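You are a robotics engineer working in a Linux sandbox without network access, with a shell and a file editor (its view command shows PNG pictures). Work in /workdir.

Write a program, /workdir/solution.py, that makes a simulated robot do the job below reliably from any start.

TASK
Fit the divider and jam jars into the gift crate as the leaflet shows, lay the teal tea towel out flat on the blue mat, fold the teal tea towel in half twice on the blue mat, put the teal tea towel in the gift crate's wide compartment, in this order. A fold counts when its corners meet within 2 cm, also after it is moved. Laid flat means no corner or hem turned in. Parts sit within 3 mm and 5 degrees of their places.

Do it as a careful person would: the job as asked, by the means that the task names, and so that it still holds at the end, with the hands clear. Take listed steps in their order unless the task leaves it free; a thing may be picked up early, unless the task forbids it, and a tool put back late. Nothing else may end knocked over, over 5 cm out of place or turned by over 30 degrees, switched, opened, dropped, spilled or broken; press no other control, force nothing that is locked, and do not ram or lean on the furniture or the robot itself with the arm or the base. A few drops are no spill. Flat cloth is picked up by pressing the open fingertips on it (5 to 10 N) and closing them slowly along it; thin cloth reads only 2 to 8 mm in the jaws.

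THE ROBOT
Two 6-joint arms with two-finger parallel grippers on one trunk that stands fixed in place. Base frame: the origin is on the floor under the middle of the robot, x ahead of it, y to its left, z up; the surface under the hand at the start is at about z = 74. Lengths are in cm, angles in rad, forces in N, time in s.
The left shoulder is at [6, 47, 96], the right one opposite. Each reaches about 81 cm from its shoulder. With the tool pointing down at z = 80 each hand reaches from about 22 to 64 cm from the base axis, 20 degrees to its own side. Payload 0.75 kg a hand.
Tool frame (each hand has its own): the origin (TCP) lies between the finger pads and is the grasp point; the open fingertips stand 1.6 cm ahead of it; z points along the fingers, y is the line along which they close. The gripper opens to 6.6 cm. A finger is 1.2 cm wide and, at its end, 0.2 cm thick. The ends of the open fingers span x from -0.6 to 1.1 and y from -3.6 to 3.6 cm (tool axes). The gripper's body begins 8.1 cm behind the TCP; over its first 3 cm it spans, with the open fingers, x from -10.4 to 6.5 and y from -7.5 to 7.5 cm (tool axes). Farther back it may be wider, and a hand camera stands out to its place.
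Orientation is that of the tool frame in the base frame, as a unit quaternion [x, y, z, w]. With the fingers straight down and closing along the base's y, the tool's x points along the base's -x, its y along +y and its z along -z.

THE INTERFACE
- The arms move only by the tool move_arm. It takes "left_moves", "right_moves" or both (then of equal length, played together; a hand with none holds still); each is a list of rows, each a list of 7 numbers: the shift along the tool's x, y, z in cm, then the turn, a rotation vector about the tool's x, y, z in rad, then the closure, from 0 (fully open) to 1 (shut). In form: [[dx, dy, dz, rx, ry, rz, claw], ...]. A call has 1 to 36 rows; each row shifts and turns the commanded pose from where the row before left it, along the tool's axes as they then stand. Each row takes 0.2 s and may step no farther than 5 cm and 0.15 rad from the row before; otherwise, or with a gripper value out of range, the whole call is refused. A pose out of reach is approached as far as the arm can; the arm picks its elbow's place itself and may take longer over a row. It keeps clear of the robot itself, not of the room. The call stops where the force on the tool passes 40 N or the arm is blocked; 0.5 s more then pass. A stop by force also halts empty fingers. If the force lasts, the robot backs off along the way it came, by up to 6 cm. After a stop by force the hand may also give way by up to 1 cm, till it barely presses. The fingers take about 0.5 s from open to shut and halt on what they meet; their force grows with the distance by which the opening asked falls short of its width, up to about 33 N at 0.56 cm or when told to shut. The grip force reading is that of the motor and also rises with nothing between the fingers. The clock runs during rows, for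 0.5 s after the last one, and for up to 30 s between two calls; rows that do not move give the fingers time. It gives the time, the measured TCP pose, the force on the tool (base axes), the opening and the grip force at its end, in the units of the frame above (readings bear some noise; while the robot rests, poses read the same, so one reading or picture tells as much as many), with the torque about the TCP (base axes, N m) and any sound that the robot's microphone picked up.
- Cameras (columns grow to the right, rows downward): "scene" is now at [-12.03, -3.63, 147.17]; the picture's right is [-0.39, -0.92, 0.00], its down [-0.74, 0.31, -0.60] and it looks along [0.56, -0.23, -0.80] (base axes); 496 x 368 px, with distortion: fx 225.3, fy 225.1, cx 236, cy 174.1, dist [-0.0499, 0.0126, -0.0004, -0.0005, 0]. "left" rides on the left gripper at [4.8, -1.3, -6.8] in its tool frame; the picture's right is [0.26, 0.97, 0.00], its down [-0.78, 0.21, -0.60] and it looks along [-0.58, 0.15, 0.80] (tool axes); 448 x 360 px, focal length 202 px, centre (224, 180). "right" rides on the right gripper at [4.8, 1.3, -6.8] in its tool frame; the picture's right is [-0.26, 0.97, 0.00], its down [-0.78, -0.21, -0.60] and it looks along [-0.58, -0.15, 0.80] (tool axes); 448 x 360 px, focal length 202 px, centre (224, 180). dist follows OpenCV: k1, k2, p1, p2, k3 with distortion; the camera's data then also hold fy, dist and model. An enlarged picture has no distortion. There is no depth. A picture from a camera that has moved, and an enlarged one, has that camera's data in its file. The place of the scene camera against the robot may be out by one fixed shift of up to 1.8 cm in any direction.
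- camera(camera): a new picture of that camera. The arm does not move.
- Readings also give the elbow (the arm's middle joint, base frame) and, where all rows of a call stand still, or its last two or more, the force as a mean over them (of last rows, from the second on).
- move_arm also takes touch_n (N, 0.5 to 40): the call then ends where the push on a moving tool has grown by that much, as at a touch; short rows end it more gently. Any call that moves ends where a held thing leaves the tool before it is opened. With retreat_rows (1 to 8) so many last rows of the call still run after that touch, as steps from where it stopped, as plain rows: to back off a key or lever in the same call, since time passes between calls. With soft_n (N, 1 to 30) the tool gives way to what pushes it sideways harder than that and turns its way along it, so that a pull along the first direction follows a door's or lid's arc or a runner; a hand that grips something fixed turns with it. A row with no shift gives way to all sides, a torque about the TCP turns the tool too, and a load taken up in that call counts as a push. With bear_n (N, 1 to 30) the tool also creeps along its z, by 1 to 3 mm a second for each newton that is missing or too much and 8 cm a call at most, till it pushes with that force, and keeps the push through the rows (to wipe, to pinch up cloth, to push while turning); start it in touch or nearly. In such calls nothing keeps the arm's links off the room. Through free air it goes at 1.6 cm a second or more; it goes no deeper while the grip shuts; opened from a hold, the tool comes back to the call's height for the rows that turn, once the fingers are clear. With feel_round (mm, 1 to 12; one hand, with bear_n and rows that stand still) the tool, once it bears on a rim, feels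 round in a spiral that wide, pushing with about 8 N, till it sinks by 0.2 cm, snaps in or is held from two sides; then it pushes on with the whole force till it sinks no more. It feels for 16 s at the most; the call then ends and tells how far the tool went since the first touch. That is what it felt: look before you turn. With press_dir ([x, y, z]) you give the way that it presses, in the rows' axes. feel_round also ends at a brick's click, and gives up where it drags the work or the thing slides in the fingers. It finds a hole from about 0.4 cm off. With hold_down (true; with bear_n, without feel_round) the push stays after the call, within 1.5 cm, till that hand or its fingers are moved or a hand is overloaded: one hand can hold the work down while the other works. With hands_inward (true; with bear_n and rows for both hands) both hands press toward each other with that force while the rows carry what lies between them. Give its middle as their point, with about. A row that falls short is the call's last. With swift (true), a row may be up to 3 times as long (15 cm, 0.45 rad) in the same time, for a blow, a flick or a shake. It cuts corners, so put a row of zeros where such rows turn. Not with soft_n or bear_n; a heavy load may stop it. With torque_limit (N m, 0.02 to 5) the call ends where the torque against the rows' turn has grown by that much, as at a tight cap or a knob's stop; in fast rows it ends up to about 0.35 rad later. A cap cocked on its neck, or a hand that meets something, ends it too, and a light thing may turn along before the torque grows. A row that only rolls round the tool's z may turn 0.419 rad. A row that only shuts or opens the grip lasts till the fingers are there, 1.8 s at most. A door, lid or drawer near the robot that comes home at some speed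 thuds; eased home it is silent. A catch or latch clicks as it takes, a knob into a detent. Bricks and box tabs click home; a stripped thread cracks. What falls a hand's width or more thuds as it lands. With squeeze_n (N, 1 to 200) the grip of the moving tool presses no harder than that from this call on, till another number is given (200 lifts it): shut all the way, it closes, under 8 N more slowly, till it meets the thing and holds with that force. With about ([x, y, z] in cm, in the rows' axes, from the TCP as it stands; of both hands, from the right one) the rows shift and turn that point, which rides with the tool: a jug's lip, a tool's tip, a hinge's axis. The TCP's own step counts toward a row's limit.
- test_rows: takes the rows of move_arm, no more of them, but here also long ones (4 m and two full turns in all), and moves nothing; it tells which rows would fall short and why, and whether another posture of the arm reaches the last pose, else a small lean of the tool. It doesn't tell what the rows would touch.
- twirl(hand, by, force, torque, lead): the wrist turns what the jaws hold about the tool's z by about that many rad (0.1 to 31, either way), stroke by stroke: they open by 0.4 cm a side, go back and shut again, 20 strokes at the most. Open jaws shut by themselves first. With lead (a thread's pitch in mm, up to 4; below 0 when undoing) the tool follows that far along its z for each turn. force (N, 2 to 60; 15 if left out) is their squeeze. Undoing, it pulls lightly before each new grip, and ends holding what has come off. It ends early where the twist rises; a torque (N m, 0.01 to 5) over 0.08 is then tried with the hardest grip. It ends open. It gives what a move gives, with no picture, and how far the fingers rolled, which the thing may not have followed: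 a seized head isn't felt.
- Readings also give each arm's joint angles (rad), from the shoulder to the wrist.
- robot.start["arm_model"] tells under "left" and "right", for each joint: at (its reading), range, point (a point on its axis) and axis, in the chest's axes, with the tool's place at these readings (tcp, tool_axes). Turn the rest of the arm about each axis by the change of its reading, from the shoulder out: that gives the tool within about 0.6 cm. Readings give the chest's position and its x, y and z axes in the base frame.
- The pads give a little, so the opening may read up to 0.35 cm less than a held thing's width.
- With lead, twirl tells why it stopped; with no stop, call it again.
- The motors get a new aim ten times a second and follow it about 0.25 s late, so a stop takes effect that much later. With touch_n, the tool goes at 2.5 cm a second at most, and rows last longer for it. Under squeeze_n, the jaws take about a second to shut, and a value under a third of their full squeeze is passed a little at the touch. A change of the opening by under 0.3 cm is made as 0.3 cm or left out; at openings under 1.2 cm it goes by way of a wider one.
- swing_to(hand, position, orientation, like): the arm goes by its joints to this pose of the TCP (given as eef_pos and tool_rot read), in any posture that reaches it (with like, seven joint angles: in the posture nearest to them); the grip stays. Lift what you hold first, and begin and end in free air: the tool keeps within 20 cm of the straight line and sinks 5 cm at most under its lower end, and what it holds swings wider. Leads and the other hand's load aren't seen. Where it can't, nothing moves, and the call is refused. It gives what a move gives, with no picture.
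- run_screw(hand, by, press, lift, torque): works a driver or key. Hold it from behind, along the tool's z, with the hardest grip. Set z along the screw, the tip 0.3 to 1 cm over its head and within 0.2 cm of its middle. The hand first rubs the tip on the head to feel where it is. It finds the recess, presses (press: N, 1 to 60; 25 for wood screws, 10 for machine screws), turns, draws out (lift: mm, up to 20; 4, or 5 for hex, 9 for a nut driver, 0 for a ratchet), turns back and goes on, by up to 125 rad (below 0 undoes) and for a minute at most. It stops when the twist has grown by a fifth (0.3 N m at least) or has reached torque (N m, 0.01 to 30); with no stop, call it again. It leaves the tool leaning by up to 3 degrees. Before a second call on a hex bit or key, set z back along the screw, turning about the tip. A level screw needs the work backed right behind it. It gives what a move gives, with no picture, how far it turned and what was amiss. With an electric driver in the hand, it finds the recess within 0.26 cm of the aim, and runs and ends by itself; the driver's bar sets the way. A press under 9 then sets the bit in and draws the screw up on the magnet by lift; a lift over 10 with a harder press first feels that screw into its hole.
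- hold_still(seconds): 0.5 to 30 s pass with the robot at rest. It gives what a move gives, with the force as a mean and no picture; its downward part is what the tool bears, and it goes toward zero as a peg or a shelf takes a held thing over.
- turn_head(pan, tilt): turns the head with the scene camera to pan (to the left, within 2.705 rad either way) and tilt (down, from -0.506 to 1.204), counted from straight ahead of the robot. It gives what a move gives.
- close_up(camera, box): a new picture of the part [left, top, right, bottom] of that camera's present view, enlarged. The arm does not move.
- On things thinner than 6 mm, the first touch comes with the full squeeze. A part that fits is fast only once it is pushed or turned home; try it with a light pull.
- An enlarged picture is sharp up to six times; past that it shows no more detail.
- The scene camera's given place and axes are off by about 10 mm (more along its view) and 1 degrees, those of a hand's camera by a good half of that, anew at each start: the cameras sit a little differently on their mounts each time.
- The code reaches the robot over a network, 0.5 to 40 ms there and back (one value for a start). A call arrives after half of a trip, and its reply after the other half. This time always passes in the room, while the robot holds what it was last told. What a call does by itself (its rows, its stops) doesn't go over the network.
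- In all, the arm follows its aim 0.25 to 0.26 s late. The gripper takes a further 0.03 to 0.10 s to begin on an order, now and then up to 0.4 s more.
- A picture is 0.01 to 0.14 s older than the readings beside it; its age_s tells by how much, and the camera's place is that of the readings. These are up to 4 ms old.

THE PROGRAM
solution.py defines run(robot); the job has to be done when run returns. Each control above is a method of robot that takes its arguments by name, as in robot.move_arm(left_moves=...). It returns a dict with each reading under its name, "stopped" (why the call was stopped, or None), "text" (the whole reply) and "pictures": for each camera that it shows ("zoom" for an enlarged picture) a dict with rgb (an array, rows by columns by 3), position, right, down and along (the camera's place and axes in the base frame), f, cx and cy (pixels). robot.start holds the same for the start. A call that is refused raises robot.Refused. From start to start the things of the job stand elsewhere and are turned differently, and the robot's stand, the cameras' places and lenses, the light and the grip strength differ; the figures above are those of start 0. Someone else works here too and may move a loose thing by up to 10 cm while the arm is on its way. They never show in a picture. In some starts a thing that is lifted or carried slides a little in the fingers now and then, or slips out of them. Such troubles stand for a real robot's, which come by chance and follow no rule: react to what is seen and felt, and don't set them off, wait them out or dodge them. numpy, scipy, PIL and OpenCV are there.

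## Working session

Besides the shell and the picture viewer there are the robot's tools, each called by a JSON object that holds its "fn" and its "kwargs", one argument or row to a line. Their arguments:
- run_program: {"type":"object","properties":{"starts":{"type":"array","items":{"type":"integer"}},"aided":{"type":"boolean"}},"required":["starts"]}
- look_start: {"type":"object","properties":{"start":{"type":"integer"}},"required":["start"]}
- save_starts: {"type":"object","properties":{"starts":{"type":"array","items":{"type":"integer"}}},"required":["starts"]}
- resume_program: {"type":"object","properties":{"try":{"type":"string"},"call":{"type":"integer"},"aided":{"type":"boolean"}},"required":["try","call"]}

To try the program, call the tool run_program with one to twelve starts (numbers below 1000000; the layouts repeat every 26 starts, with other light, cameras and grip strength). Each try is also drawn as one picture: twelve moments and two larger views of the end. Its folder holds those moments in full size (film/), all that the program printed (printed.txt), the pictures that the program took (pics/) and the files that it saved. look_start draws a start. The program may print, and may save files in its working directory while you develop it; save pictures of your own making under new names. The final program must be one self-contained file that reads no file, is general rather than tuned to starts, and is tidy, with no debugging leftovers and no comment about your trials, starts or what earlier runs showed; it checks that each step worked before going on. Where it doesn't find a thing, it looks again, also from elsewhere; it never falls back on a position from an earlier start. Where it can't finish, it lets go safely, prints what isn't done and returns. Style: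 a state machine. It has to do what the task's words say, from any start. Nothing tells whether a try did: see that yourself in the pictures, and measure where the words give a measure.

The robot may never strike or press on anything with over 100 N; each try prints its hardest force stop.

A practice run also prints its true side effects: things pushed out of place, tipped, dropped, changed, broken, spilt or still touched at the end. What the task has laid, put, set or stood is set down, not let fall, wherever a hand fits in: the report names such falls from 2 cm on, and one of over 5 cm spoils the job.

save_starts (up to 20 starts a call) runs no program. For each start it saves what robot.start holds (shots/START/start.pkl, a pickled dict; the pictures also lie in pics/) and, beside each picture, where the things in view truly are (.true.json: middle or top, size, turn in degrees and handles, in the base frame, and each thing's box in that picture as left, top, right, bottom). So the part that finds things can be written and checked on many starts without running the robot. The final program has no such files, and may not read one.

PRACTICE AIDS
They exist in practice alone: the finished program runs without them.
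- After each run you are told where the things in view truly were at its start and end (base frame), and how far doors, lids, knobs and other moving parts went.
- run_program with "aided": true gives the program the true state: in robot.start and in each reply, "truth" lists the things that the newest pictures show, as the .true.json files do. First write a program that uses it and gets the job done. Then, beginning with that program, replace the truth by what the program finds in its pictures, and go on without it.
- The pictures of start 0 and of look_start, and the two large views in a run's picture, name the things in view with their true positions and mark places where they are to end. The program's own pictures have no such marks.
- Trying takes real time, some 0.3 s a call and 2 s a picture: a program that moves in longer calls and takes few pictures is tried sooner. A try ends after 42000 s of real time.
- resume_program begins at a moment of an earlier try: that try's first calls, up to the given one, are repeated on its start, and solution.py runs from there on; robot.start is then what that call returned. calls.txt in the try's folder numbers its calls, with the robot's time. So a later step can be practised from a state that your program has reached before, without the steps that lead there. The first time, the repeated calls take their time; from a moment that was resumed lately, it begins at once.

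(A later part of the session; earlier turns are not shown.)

View /workdir/tmp/m.png

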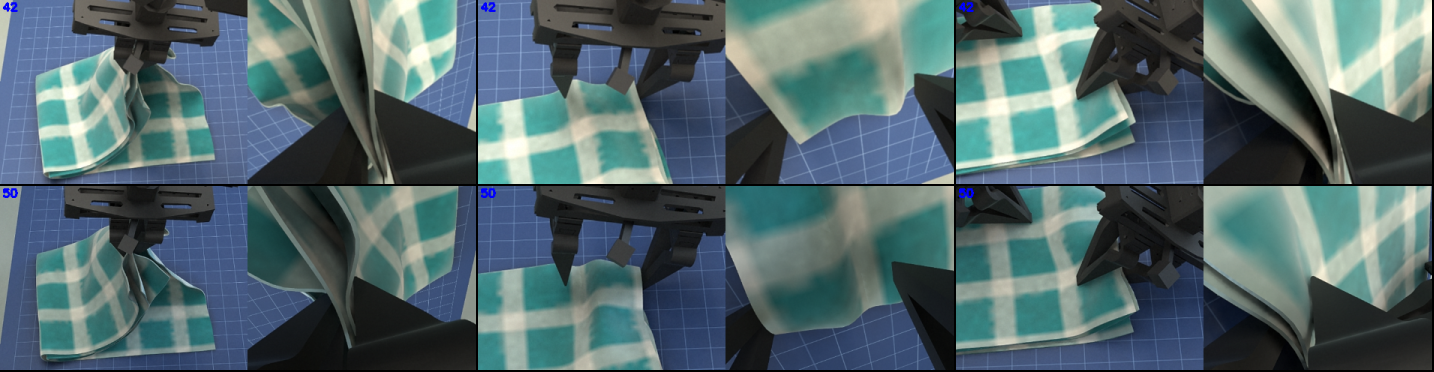

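```bash
cd /workdir && cat src/70_folder.py
```

```text
# ---------------------------------------------------------------- handling the towel

EMPTY = 0.07
EASY_REACH, FAR_REACH = 54.5, 63.0
LANDING = ((-1.5, 4.5), (0.5, 2.6), (0.4, 1.6), (0, 0.5))
STROKE_ROLL = 0.02
INSET, OVERHANG, WIPE_LAG = 6.0, 2.4, 1.0
RIGHTWARD = np.array([0.0, -1.0])
SCOOP = ((1.3, 0.2, 0.25, 6), (3, 2, 0.6, 6), (3.2, 0.4, 0.7, 5.5), (3, 0.3, 0.8, 4.5))


def lean_of(pose):
    return float(np.arccos(np.clip(-pose.R[2, 2], -1, 1)))


def lowest_edge(pose):
    """Where along the tool's x the fingertips bear on the mat."""
    return float(np.interp(pose.R[2, 0], [-0.06, 0.06], [1.1, -0.6]))


def routes_of(stops):
    """Turns a series of {arm: pose} into {arm: poses}."""
    stops = list(stops)
    return {arm: [stop[arm] for stop in stops] for arm in stops[0]}


class CornerGrip:
    """A way to pinch a corner. The outer fingertip starts at `start` from its tip and sweeps along `inward`, which
    is a mix of the corner's two edges."""

    def __init__(self, arm, corner, mix, side):
        self.arm, self.tip, self.inward = arm, corner.p, unit(mix @ corner.sides)
        self.start, self.bite = (1.7 - 0.7 * np.array(mix)) @ corner.sides, 4.0 if all(mix) else 4.5
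        self.yaw = heading(self.inward) + side * np.pi / 2
        self.cost = None

    def spot(self, tip, spin):
        return tip + rot_z(spin)[:2, :2] @ (self.start + self.bite * self.inward)


class Folder(Packer):
    """Spreads and folds the towel. Heights are those of the fingertips over the mat."""

    def __init__(self, robot):
        super().__init__(robot)
        self.cloth = self.fetched = None

    # -- looking

    def survey_towel(self):
        self.park()
        centre, half = np.array([47.0, -5.0]), np.array([30.0, 60.0])
        self.cloth = self.search(lambda view: find_cloth(view, self.mat, centre, half), centre, half)
        if self.cloth is None:
            raise Retry("the towel is not in view")
        self.sight_cloth(*self.cloth.surroundings())
        return self.cloth

    def sight_cloth(self, centre, half):
        cloth = find_cloth(self.survey(centre, half), self.mat, centre, half)
        if cloth is None:
            raise Retry("the towel is not where it was")
        self.cloth = cloth

    def teal_on_mat(self, points):
        """Which points of a raster on the mat show teal."""
        low, high = points.min(axis=(0, 1)), points.max(axis=(0, 1))
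        return teal_at(self.survey((low + high) / 2, np.maximum((high - low) / 2, 12)), at(points, CLOTH_Z))

    def table_edge(self, x):
        """The y at which the table ends to the left of the mat: there the picture falls off to the darker floor."""
        centre, half = (x, self.mat[1] + MAT_HALF[1] + 20), (8, 14)
        view, points = self.survey(centre, half), plan_points(centre, half, 0.1)
        red = np.median(view.sample(view.rgb[..., 0], view.project(at(points, TABLE_Z))), axis=0)
        return points[0, ndimage.gaussian_filter1d(red, 2, order=1).argmin(), 1]

    def check_unmoved(self):
        outside = ndimage.distance_transform_edt(~self.cloth.mask & ~self.cloth.teal) * Cloth.PITCH > 0.8
        strayed = np.sum(opened(self.teal_on_mat(self.cloth.points), 2) & outside) * Cloth.PITCH ** 2
        dbg('  strayed %.1f' % strayed)  # DBG
        if strayed > 8:
            raise Retry("the towel is not where it was")

    # -- poses

    def tool(self, arm, xy, height, yaw, lean=(0.0, 0.0), level=False):
        """The pose that has the fingertips at this place, pitched about the closing line if something is in its way."""
        for pitch in sorted(np.linspace(-0.25, 0.25, 11), key=abs):
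            pose = arm.reach(at(xy, CLOTH_Z + height), yaw, lean + pitch * along(yaw), level, 0.08 if height < 1 else 0.03)
            if pose and self.is_clear(pose):
                return pose.raised(-lowest_edge(pose) * pose.R[2, 0])
        raise Retry("the towel is out of reach")

    def blade(self, arm, xy, height, inward, roll, width):
        """The pose, rolled back from `inward`, that has the lower fingertip at this place."""
        tip = at(xy, CLOTH_Z + height) + at(inward * np.cos(roll), np.sin(roll)) * width / 2
        yaw = heading(across(inward) * np.sign(across(inward)[0]))
        for lean in np.arange(0, 0.5, 0.02):
            R = turn(np.cross(at(inward, 0), UP) * roll) @ pointing_down(yaw, lean * along(yaw))
            pose = Pose(tip - FINGERTIP * R[:, 2], R)
            if arm.margin(pose) > 0.04 and arm.inverse(pose)[2] > 0.9 and self.is_clear(pose):
                return pose.raised(-lowest_edge(pose) * R[2, 0])
        raise Retry("the towel is out of reach")

    def held_corner(self, grip, tip, height, spin):
        """The tool's pose with the pinched corner's tip over `tip`, turned by `spin` from how it lay."""
        return self.tool(grip.arm, grip.spot(tip, spin), height, grip.yaw + spin, level=height < 3)

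    def corner_grips(self, arm, corner, stops, mixes):
        """The grips that can pinch the corner and take it through the stops (tip, height, spin), the best first."""
        stops, options = [(corner.p, 0, 0), *stops], []
        for (rank, mix), side in itertools.product(enumerate(mixes), (-1, 1)):
            grip = CornerGrip(arm, corner, mix, side)
            try:
                first = self.held_corner(grip, *stops[0])
                grip.start = grip.start - 0.6 * lowest_edge(first) * first.R[:2, 0]
                poses = [self.held_corner(grip, *stop) for stop in stops]
            except Retry:
                continue
            rolls = np.array([arm.inverse(pose)[5] for pose in poses])
            if lean_of(poses[0]) < 0.6 and np.all(np.abs(np.diff(rolls + [spin for *_, spin in stops])) < np.pi):
                grip.cost = 0.4 * rank + lean_of(poses[0]) + 0.5 * lean_of(poses[-1]) + 0.01 * np.abs(rolls).max()
                options.append(grip)
        return sorted(options, key=lambda grip: grip.cost)

    # -- gripping

    def stroke(self, stops, openings, force, leave=1.5 * UP):
        """Presses the fingertips on the cloth and takes them through the stops ({arm: pose}) and their openings."""
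        first, rows, wait = stops[0], {}, 7
        self.move({arm: [pose.raised(9), pose.raised(3)] for arm, pose in first.items()}, opening=openings[0])
        if not any(EMPTY < arm.width < 1.2 for arm in self.arms):
            self.check_unmoved()
        self.move({arm: [pose.raised(0.9)] for arm, pose in first.items()}, step=1.0)
        for arm, poses in routes_of([first] * wait + stops).items():
            lead = first[arm].R.T @ arm.command.R
            rows[arm] = arm.rows([Pose(arm.command.p + pose.p - first[arm].p, pose.R @ lead) for pose in poses],
                                 map(claw_for, [openings[0]] * wait + list(openings)))
        self.send(rows, bear_n=force, press_dir=np.mean([arm.command.R.T @ -UP for arm in rows], axis=0).tolist())
        for arm, pose in stops[-1].items():
            dbg('pinch', arm.side, arm.width, arm.pose.p - pose.p, 'lean %.2f' % lean_of(first[arm]))  # DBG
            self.jump(arm, pose.shifted(leave))
            dbg_hand(self, arm)  # DBG

    def wipe(self, pulls, count=14):
        """Slides the cloth over the mat under the fingertips; `pulls` is {arm: (spot, shift)}."""

        def route(arm, spot, shift):
            return first_that_works(lambda yaw: [self.tool(arm, xy, 0, yaw, level=True) for xy in np.linspace(spot, spot + shift, count)],
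                                    heading(spot - arm.shoulder[:2]) + np.array([0, 2.7, -2.7]))

        routes = [route(arm, *pull) for arm, pull in pulls.items()]
        self.stroke([dict(zip(pulls, poses)) for poses in zip(*routes)], [1.5] * count, 3)

    def close_on(self, poses_at, opening, force):
        """Shuts the fingers slowly along the cloth; poses_at gives {arm: pose} for an opening."""
        openings = opening * np.r_[np.linspace(1, 0, 15), 0, 0]
        self.stroke([poses_at(width) for width in openings], openings, force)

    def pinch(self, grip):
        """The inner fingertip stays put, a hair higher than the outer one, which sweeps the corner toward it."""
        meeting = self.held_corner(grip, grip.tip, 0, 0)

        def poses_at(width):
            roll = 0.05 / max(width, 1.5)
            R = turn(np.cross(at(grip.inward, 0), UP) * roll) @ meeting.R
            return {grip.arm: Pose(meeting(FINGERTIP * UP) + at(-grip.inward, roll) * width / 2 - FINGERTIP * R[:, 2], R)}

        self.close_on(poses_at, grip.bite, 5)
        return grip.arm.width > EMPTY

    def pinch_corner(self, grip):
        """A pinch that misses may shift the corner, so it is looked for again before a wider one."""
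        for grip.bite in grip.bite + np.array([0, 1.5, 0.7]):
            if self.pinch(grip):
                break
            self.park(grip.arm)
            self.sight_cloth(*self.cloth.surroundings())
            grip.tip = self.cloth.corner_near(grip.tip).p
        self.check_cloth(grip.arm)

    def pin(self, arm, spot, away):
        """Holds the cloth down with the shut fingers, the hand leaning back toward `away` and its own shoulder."""
        leans = [-0.8 * unit(away + share * unit(arm.shoulder[:2] - spot)) for share in (0, 0.5, 1, 2, 10)]
        axes = [pointing_down(heading(across(lean) * np.sign(across(lean)[0])), lean) for lean in leans]
        for spot in spot + np.outer(np.arange(0, 7), away):
            pose = max((Pose(at(spot, CLOTH_Z) - FINGERTIP * R[:, 2], R) for R in axes), key=lambda p: min(arm.margin(p), 0.3))
            if arm.margin(pose) > 0.02:
                break
        else:
            raise Retry("the towel is out of reach")
        self.go(arm, pose.shifted(at(8 * away, 9)), pose.raised(3), opening=0)
        self.go(arm, pose.raised(1.2), step=0.6)
        self.press(arm, 3, np.zeros((8, 3)), [0] * 8, hold_down=True)
        dbg('pinch pin', arm.tip - at(spot, TABLE_Z), 'margin %.2f' % arm.margin(pose))  # DBG

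    def unpin(self, arm, away):
        self.go(arm, arm.pose.raised(3), arm.pose.shifted(at(15 * away, 12)), step=1.5, free=False)
        self.jump(arm, arm.pose)
        self.park(arm)

    def glide(self, arm, pose, *keys):
        """Takes the hand evenly through pose(*key) for these keys, whose last number is the fingers' opening."""
        keys = [*np.concatenate([np.linspace(a, b, 7)[1:] for a, b in zip(keys, keys[1:])]), keys[-1]]
        self.send({arm: arm.rows(arm.commands([pose(*key) for key in keys]), [claw_for(key[-1]) for key in keys])})

    def take_hems(self, arm, helper, near, far, inward, bite):
        """Scoops the lower finger under all layers of the folded towel's end, next to the crease at the corner `far`,
        where they stand highest, slides it toward the free corners and shuts. The helper pins the towel meanwhile."""
        nearward, aside = unit(near - far), dist(near, far) - INSET

        def pose(aside, depth, height, roll, width):
            return self.blade(arm, far + depth * inward + aside * nearward, height, inward, roll, width)

        scoop, ready = [(1.5, *key) for key in SCOOP], (aside, bite, 0.3, 0.8, 4.5)
        self.stroke([{arm: pose(1.5, depth, 0, 0.25, 6)} for depth in np.linspace(-1.2, 1, 9)], [6] * 9, 2, at(0.3 * inward, 0.2))
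        self.glide(arm, pose, *scoop)
        dbg_hand(self, arm, 'scooped')  # DBG
        self.pin(helper, far + 8.5 * inward + 2.5 * nearward, inward)
        self.glide(arm, pose, *np.linspace(scoop[-1], (aside, *SCOOP[-1]), 3), ready)
        self.glide(arm, pose, ready, (aside, bite, 0.6, 0.8, 0))
        dbg('pinch', arm.width, arm.tip); dbg_hand(self, arm, 'shut'); dbg_towel(self, 'held', False)  # DBG
        self.unpin(helper, inward)
        self.check_cloth(arm)

    def check_cloth(self, *arms):
        if not all(EMPTY < arm.width < 1.2 for arm in arms):
            raise Retry("the towel is not in the fingers")

    def draw(self, routes, step):
        """Moves the hands that hold the towel."""
        self.move(routes, step=step)
        self.check_cloth(*routes)

    def lift_end(self, arm, poses, corner, outward):
        """Lifts the gripped end of the folded towel; if a layer of its free corner stays on the mat, it is laid back."""
        start = arm.pose
        self.draw({arm: poses}, 1.5)
        patch = corner + plan_points((1.8, 2.5), (1, 1.5), 0.2) @ [-outward, along(0)]
        share = self.teal_on_mat(patch).mean()
        dbg('  behind %.2f' % share); dbg_towel(self, 'lifted', False); dbg_hand(self, arm)  # DBG
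        if share > 0.08:
            self.draw({arm: [*poses[-2::-1], start]}, 1.0)
            self.slip_off([arm], outward, 5.5)
            raise Retry("the fingers missed a layer of the towel")

    def settle(self):
        """Lets the hanging cloth stop swinging."""
        self.note(self.robot.hold_still(seconds=1.5))
        dbg_towel(self, 'hang')  # DBG

    def slip_off(self, arms, way, length=4.0):
        """Opens the fingers with the lower one staying put, and draws that one out from under the cloth."""
        shares, rows = np.linspace(0, 1, 6)[1:], {}
        for arm in arms:
            lift = arm.command.R[:, 1] * np.sign(arm.command.R[:, 1] @ at(-way, 1))
            rows[arm] = arm.rows([arm.command.shifted(1.25 * lift * t) for t in shares], map(claw_for, 2.5 * shares))
        self.send(rows)
        path = [at(out * way, up) for out, up in ((length - 1.5, 0.8), (length, 3), (length, 8))]
        self.move({arm: [arm.within_reach(arm.pose.shifted(shift)) for shift in path] for arm in arms}, step=1.0)

    def smooth_out(self, *grips):
        """Opens the fingers on the mat so that the outer ones stroke the pinched pleats flat and draw the hem taut."""
        shares = np.r_[np.zeros(6), np.linspace(0, 1, 13)[1:], 1]
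        middle, rows = np.mean([grip.arm.tip for grip in grips], axis=0), {}
        for grip in grips:
            arm, opening = grip.arm, min(FULL_OPENING, grip.bite + 1.5)
            outward = -along(heading(grip.inward) + arm.yaw - grip.yaw)
            stroke = at(outward * (opening / 2 + 0.5) + 0.02 * (arm.tip - middle)[:2], 0)
            tilted = Pose(arm.command.p, turn(np.cross(UP, at(outward, 0)) * STROKE_ROLL) @ arm.command.R)
            rows[arm] = arm.rows([tilted.shifted(stroke * t) for t in shares], map(claw_for, opening * shares))
        self.send(rows, bear_n=4)
        for arm in rows:
            self.jump(arm, arm.pose.raised(4))
            dbg_hand(self, arm)  # DBG

    def put_cloth_down(self):
        """Lowers whatever cloth the hands still hold onto the mat, and opens them."""
        arms, place = [arm for arm in self.arms if EMPTY < arm.width < 1.2], self.free_place()
        if arms:
            spots = {arm: np.clip(arm.tip[:2], place - (13, 15), place + (0, 22)) for arm in arms}
            self.move({arm: [arm.reach(at(xy, z), arm.yaw) or arm.pose for z in (arm.tip[2] + 1, CLOTH_Z + 1.2)]
                       for arm, xy in spots.items()}, step=1.5, free=False)
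< truncated lines 287-295 >
...stops, [(1, 1)])
        if not grips:
            raise Retry("the towel is out of reach")
        grip, grip.bite, self.fetched = grips[0], 1.5, goal
        self.stroke([{arm: self.held_corner(grip, *stop)} for stop in stops], [1.5] * len(stops), 4)
        self.go(arm, arm.pose.raised(4))

    def draw_nearer(self, arm, corner):
        """Wipes the cloth next to a corner that is out of reach toward the shoulder."""
        spots = self.cloth.points[ndimage.distance_transform_edt(self.cloth.mask) * Cloth.PITCH > 2]
        beyond = np.maximum(np.linalg.norm(spots - arm.shoulder[:2], axis=1) - FAR_REACH, 0)
        spot = spots[np.argmin(np.linalg.norm(spots - corner.p, axis=1) + 10 * beyond)]
        self.wipe({arm: (spot, unit(arm.shoulder[:2] - spot) * min(8, dist(corner.p, arm.shoulder[:2]) + 2 - FAR_REACH))})

    def lay_plans(self, first, second, place, way):
        """Grips and stops for lifting the towel by two corners and laying it down along x (`way` is 1) or back."""
        drop, start = TOWEL[1] - 5, np.clip(place[0] - way * TOWEL[1] / 2, 27, 57)
        end = place[0] + TOWEL[1] / 2 - 1.5 if way > 0 else min(place[0] - TOWEL[1] / 2 + 1.5, start - 29.5)
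        chord, options = heading(second.p - first.p), []
        for corner, side in ((first, -1), (second, 1)):
            spin = wrap(way * np.pi / 2 - chord) + wrap(chord + np.pi / 2 + side * np.pi / 4 - heading(corner.inward))
            y = place[1] + way * side * (TOWEL[0] / 2 + 0.2)
            lift = [(corner.p + t * ((start, y) - corner.p), height, t * spin)
                    for t, height in ((0.05, 8), (0.5, 22), (1, drop + 3))]
            lay = [((x, y), height, spin) for x, height in (
                (start, drop + 1.5), (start + way * 10, drop - 3), (end - way * 11, drop / 2),
                *((end + way * x, height) for x, height in LANDING))]
            grips = self.corner_grips(self.left if way * side > 0 else self.right, corner, lift + lay,
                                      [(0, 1)[::side], (1, 1)])
            options.append([(grip, lift, lay) for grip in grips])
        return sorted(itertools.product(*options), key=lambda plan: sum(grip.cost for grip, _, _ in plan))

    def has_room(self, plan):
        """Whether the grippers' bodies stay well apart while they pinch their corners."""
        first, second = (self.held_corner(grip, grip.tip, 0, 0)(np.r_[HAND_BODY, HAND_BODY - 6 * UP]) for grip, _, _ in plan)
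        dbg('  test gap %.1f' % np.linalg.norm(first[:, None] - second, axis=-1).min())  # DBG
        return np.linalg.norm(first[:, None] - second, axis=-1).min() > 4.5

    def lay_out(self, plan):
        for grip, _, _ in plan:
            self.pinch_corner(grip)
        self.draw({grip.arm: [self.held_corner(grip, *stop) for stop in lift] for grip, lift, _ in plan}, 2.5)
        self.settle()
        self.draw({grip.arm: [self.held_corner(grip, *stop) for stop in lay] for grip, _, lay in plan}, 1.5)
        dbg_towel(self, 'laid'); [dbg_hand(self, grip.arm) for grip, _, _ in plan]  # DBG
        self.smooth_out(*(grip for grip, _, _ in plan))

    def free_place(self):
        """Where the towel's middle is to lie, its long side along y: on the mat and clear of the crate."""
        corners = QUADRANTS * CRATE_HALF
        rim = self.crate(at(np.linspace(corners, np.roll(corners, 1, axis=0), 30).reshape(-1, 2), 0))
        x = min(45.0, self.mat[0] + 3)
        edge = rim[np.abs(rim[:, 0] - x) < TOWEL[1] / 2 + 2, 1].max(initial=-np.inf)
        tightest = edge + 0.8 + TOWEL[0] / 2
        return np.array([x, max(np.clip(max(-2, tightest + 1.2), self.mat[1] - 2.5, self.mat[1] + 2.5), tightest)])

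    def corner_pairs(self):
        """Pairs of corners that seem to share a long edge, the likeliest first; the cloth lies to the left of it."""
        corners, pairs = self.cloth.corners(), []
        for first, second in itertools.permutations(corners, 2):
            run = {c: (c.index - first.index) % len(self.cloth.outline) * Cloth.STEP for c in corners}
            skipped = max([c.score for c in corners if 0 < run[c] < run[second]], default=0)
            score = (first.score + second.score + 0.1 * (first.hems[1] == second.hems[0]) - max(skipped - 0.4, 0)
                     - 0.03 * max(0, 30 - run[second], run[second] - 49) - 0.012 * max(0, 42 - run[second]))
            if not 30 < run[second] < min(35, 1.12 * dist(first.p, second.p)):
                pairs.append((score, first, second))
        return sorted(pairs, key=lambda pair: -pair[0])

    def spread_further(self):
        """Lays the towel out by two corners, or first brings one of them within reach or away from the other."""
        pairs = self.corner_pairs()[:3]
        if self.fetched is not None:
            pairs.sort(key=lambda pair: dist(pair[1].p, self.fetched) > 3)
        self.fetched = None
        for _, first, second in pairs:
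            way = 1 if along(heading(second.p - first.p) - 0.9)[0] > 0 else -1
            shoulder, x = self.right.shoulder[:2], np.clip(first.p[0] + 1, 31, 37)
            if way > 0 and first.p[0] < 50 and dist(first.p, shoulder) > EASY_REACH + 3:
                return self.slide_corner(self.left, first, np.array([x, shoulder[1] + np.sqrt(EASY_REACH ** 2 - (x - shoulder[0]) ** 2)]))
            plans = self.lay_plans(first, second, self.free_place(), way)
            for plan in filter(self.has_room, plans):
                return self.lay_out(plan)
            if plans and dist(first.p, second.p) < 28:
                return self.slide_corner(plans[0][0][0].arm, first, np.array([max(30, first.p[0] - 4), first.p[1] - 6 * way]))
            if not plans and way > 0 and dist(second.p, self.left.shoulder[:2]) > FAR_REACH:
                return self.draw_nearer(self.left, second)
        raise Retry("no two corners of the towel are within reach")

    def lying(self):
        """The cloth's middle, the way along it to the right, and its size."""
        pose, size = self.cloth.rectangle()
        return pose.p[:2], along(pose.yaw) * -np.sign(np.sin(pose.yaw)), size

    def pull_taut(self):
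        """Wipes the corners of the worse long edge apart and outward, which unrolls its hem and flattens humps."""
        middle, way = self.cloth.rectangle(TOWEL)[0].p[:2], self.lying()[1]
        axes = np.array([way, across(way)])

        def flaw(side):
            edge = middle + np.linspace((-1, side), (1, side), 40) * TOWEL / 2 @ axes
            return np.linalg.norm(edge[:, None] - self.cloth.outline, axis=-1).min(axis=1).max()

        side, pulls = max((-1, 1), key=flaw), {}
        for arm, end, corner in zip(self.arms, (-1, 1), self.cloth.quad(way)[:, (side + 1) // 2]):
            outward = axes * [[end], [side]]
            lack = np.maximum(TOWEL / 2 - outward @ (corner - middle), 0)
            pulls[arm] = corner - (2.2, 1.2) @ outward, (lack + (1.1, 0.5)) @ outward
        self.wipe(pulls)

    def unroll_corner(self):
        """Wipes the cloth inward from a corner that is tucked under, so that it rolls out."""
        crease, inward, width = self.cloth.dog_ears()[0]
        self.wipe({self.left if inward[1] < 0 else self.right: (crease + (3 + width / 2) * inward, 0.85 * width * inward)}, 20)

    # -- folding

    def fold_lengthwise(self):
        """Lifts the towel by the middles of its short edges, so that it hangs doubled, and lays it down hems first."""
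        left, right = self.cloth.quad(self.lying()[1]).mean(axis=1)
        middle, way = (left + right) / 2, unit(right - left)

        def plan(option):
            flip, y = option

            def hands(middle, height, way=(0.0, -1.0), trail=0.0, stretch=0.15):
                half = np.multiply(way, dist(left, right) / 2 - 1.6 + stretch)
                return {arm: self.tool(arm, middle + side * half, height, heading(way) + yaw, -trail * across(way), True)
                        for arm, side, yaw in zip(self.arms, (-1, 1), (0, flip))}

            return hands(middle, 0, way, stretch=0), [hands(middle, 7, way), hands(middle, 17.5, way), hands((24, y), 17.5)], [
                hands((x, y), height, trail=trail) for x, height, trail in (
                    (24, 15.5, 0), (32.5, 12.5, 0.05), (38.75, 6.5, 0.3), (43, 2.5, 0.5), (45, 0.8, 0.5))]

        gather, lift, lay = first_that_works(plan, list(itertools.product((np.pi, 0), self.free_place()[1] + np.arange(6))))
        self.close_on(lambda _: gather, 5, 6)
        self.check_cloth(*self.arms)
        self.draw(routes_of(lift), 2.5)
        self.settle()
        self.draw(routes_of(lay), 1.5)
        dbg_towel(self, 'down')  # DBG
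        self.slip_off(self.arms, along(0))

    def overhang(self, edge):
        """Slides the strip to the left till its end juts over the table's edge; the hand ends beyond that."""
        middle, way, size = self.lying()
        arm, end = self.left, self.cloth.quad(way)[0].mean(axis=0)
        shift = np.array([0, edge + OVERHANG + WIPE_LAG - end[1]])
        self.wipe({arm: (end + (OVERHANG + 2.5) * way, shift)}, 27)
        self.go(arm, arm.pose.raised(6), self.blade(arm, (end[0], edge + 8), 5, RIGHTWARD, 1.2, 4), opening=4)
        self.sight_cloth(middle + shift, size[::-1] / 2 + 6)
        dbg_towel(self, 'over', False); dbg_cloth(self); dbg('  edge', round(edge, 2), self.mat, self.cloth.quad(self.lying()[1]).ravel())  # DBG

    def take_overhang(self, x, edge, jut):
        """Takes the jutting end by its faces, the lower finger rising under it."""
        arm, out = self.left, max(0.9, jut - 1.7)

        def pose(out, height, width):
            return self.blade(arm, (x, edge + out), height, RIGHTWARD, 1.2, width)

        self.go(arm, pose(7, 2, 4), pose(5, -2.5, 4), pose(0.7, -2.5, 4), step=1.0)
        self.glide(arm, pose, (0.7, -2.5, 4), (out, -0.4, 3), (out, -0.1, 0))
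        dbg('pinch', arm.width, arm.tip); dbg_hand(self, arm, 'shut'); dbg_towel(self, 'held', False)  # DBG
        self.check_cloth(arm)

    def fold_crosswise(self):
        """Rolls the strip's left end over onto its right one."""
        arm, height, (middle, _, size) = self.left, 5.0, self.lying()
        edge = self.table_edge(middle[0])
        self.overhang(edge)
        way = self.lying()[1]
        corner = self.cloth.quad(way)[1, 0]
        corner = corner + self.cloth.reach_along(corner + np.outer(np.arange(1, 5, 0.5), across(way)), way) * way
        near, corner[0] = self.cloth.near_side(edge - 2), self.cloth.near_side(corner[1] + 4)
        self.take_overhang(near + INSET, edge, corner[1] + size[0] - edge)
        start = arm.tip[:2]
        inset, bite = start[0] - near, size[0] - (corner - start) @ way
        end = corner + (inset + 0.1) * across(way) - (bite + 1.0) * way
        dbg('  near %.2f' % near, corner)  # DBG
        self.draw({arm: [self.blade(arm, start, 1, way, 0.8, 0), self.tool(arm, start + way, 2, heading(across(way)))]}, 1.5)
        dbg_hand(self, arm); dbg_towel(self, 'dragged', False); dbg('  inset %.1f lip %.1f' % (inset, bite), way)  # DBG

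        def roll_to(stops, step):
            self.draw({arm: [self.tool(arm, xy, z, heading(across(way)), -trail * way) for xy, z, trail in stops]}, step)

        roll_to([(start + 1.5 * way, 0.7 * height, 0.2), (start + 5 * way, height, 0.5), (start + 15 * way, height, 0.5),
                 (end - 10 * way, height, 0.4), (end - 2 * way, height, 0.3)], 1.5)
        for _ in range(4):
            self.sight_cloth(corner + inset * across(way), (14, 14))
            crept = self.cloth.reach_along(corner + np.outer(np.arange(1, 5, 0.5), across(way)), way) * way
            corner, end = corner + crept, end + crept
            dbg_towel(self, 'rolled', False); dbg_cloth(self); dbg('  crept', crept, corner)  # DBG
            if (end - arm.tip[:2]) @ way < 1.3:
                break
            roll_to([(end - 0.8 * way, height, 0.3)], 1.0)
        roll_to([(end, 1.2, 0.3)], 1.0)
        dbg_towel(self, 'down'); dbg_hand(self, arm)  # DBG
        self.slip_off([arm], way)

    # -- stowing

    def too_far_left(self):
        """By how much the folded towel juts over the mat's left edge or lies beyond the right hand's reach."""
        y = self.cloth.outline[:, 1]
        return max(y.max() - self.mat[1] - MAT_HALF[1], y.min() + 2)

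    def slide_right(self):
        way = self.lying()[1]
        spot = self.cloth.quad(way)[1].mean(axis=0) - 4.5 * way
        self.wipe({self.left: (spot, (self.too_far_left() + 1.5 + WIPE_LAG) * RIGHTWARD)}, 20)

    def stow_plan(self, offset):
        """Tool poses that lay the hanging towel along the wide compartment, and the way they lead. The towel's middle
        hangs `offset` cm toward the tool's yaw from the fingers."""
        arm, plans = self.right, []
        for side, facing in itertools.product((-1, 1), repeat=2):
            way = side * self.crate.R[:2, 1]
            try:
                poses = [self.tool(arm, self.crate([WIDE_X - facing * offset, side * y, 0]), CRATE_FLOOR + height,
                                   heading(facing * self.crate.R[:2, 0]), -trail * way) for y, height, trail in (
                    (-14, 30, 0), (-14, 23, 0), (-11, 19, 0), (-9, 17, 0), (-2, 9.5, 0.1), (5, 3, 0.2), (7, 1.2, 0.2))]
            except Retry:
                continue
            plans.append((abs(arm.inverse(poses[0])[5]) + 2 * (side == facing), poses, way))
        if not plans:
            raise Retry("the wide compartment is out of reach")
        return min(plans, key=lambda plan: plan[0])[1:]

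    def stow(self):
        arm, way = self.right, self.lying()[1]
        near, far = self.cloth.quad(way)[1]
        (hang, *lay), onward = self.stow_plan(dist(near, far) / 2 - INSET - 0.7)
        self.take_hems(arm, self.left, near, far, -way, 3.7)
        lift = [self.tool(arm, arm.tip[:2] - back * way, height, heading(across(way)))
                for back, height in ((0.5, 4), (5, 12), (10, 22), (10, 30))]
        self.lift_end(arm, lift[:2], near, way)
        self.draw({arm: [*lift[2:], hang]}, 1.5)
        self.settle()
        self.draw({arm: lay}, 1.2)
        dbg_towel(self, 'down'); dbg_hand(self, arm)  # DBG
        self.slip_off([arm], onward)

    def shows_stowed_towel(self, view):
        """Whether the towel lies smooth in the wide compartment, with nothing of it over the rim."""
        pitch = 0.2
        points = plan_points((WIDE_X, 0), WIDE_HALF + 6, pitch)
        outside = np.any(np.abs(points - (WIDE_X, 0)) > WIDE_HALF + 0.6, axis=-1)
        on_floor, on_rim = (teal_at(view, self.crate(at(points, z))) for z in (CRATE_FLOOR + 0.5, CRATE_RIM))
        dbg('stowed? %.0f %.1f %.3f' % (on_floor.sum() * 0.04, opened(on_rim & outside, 1).sum() * 0.04, rumpled_share(on_floor, pitch)))  # DBG
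        return (on_floor.sum() * pitch ** 2 > 110 and opened(on_rim & outside, 1).sum() * pitch ** 2 < 4
                and rumpled_share(on_floor, pitch) < 0.07)
```

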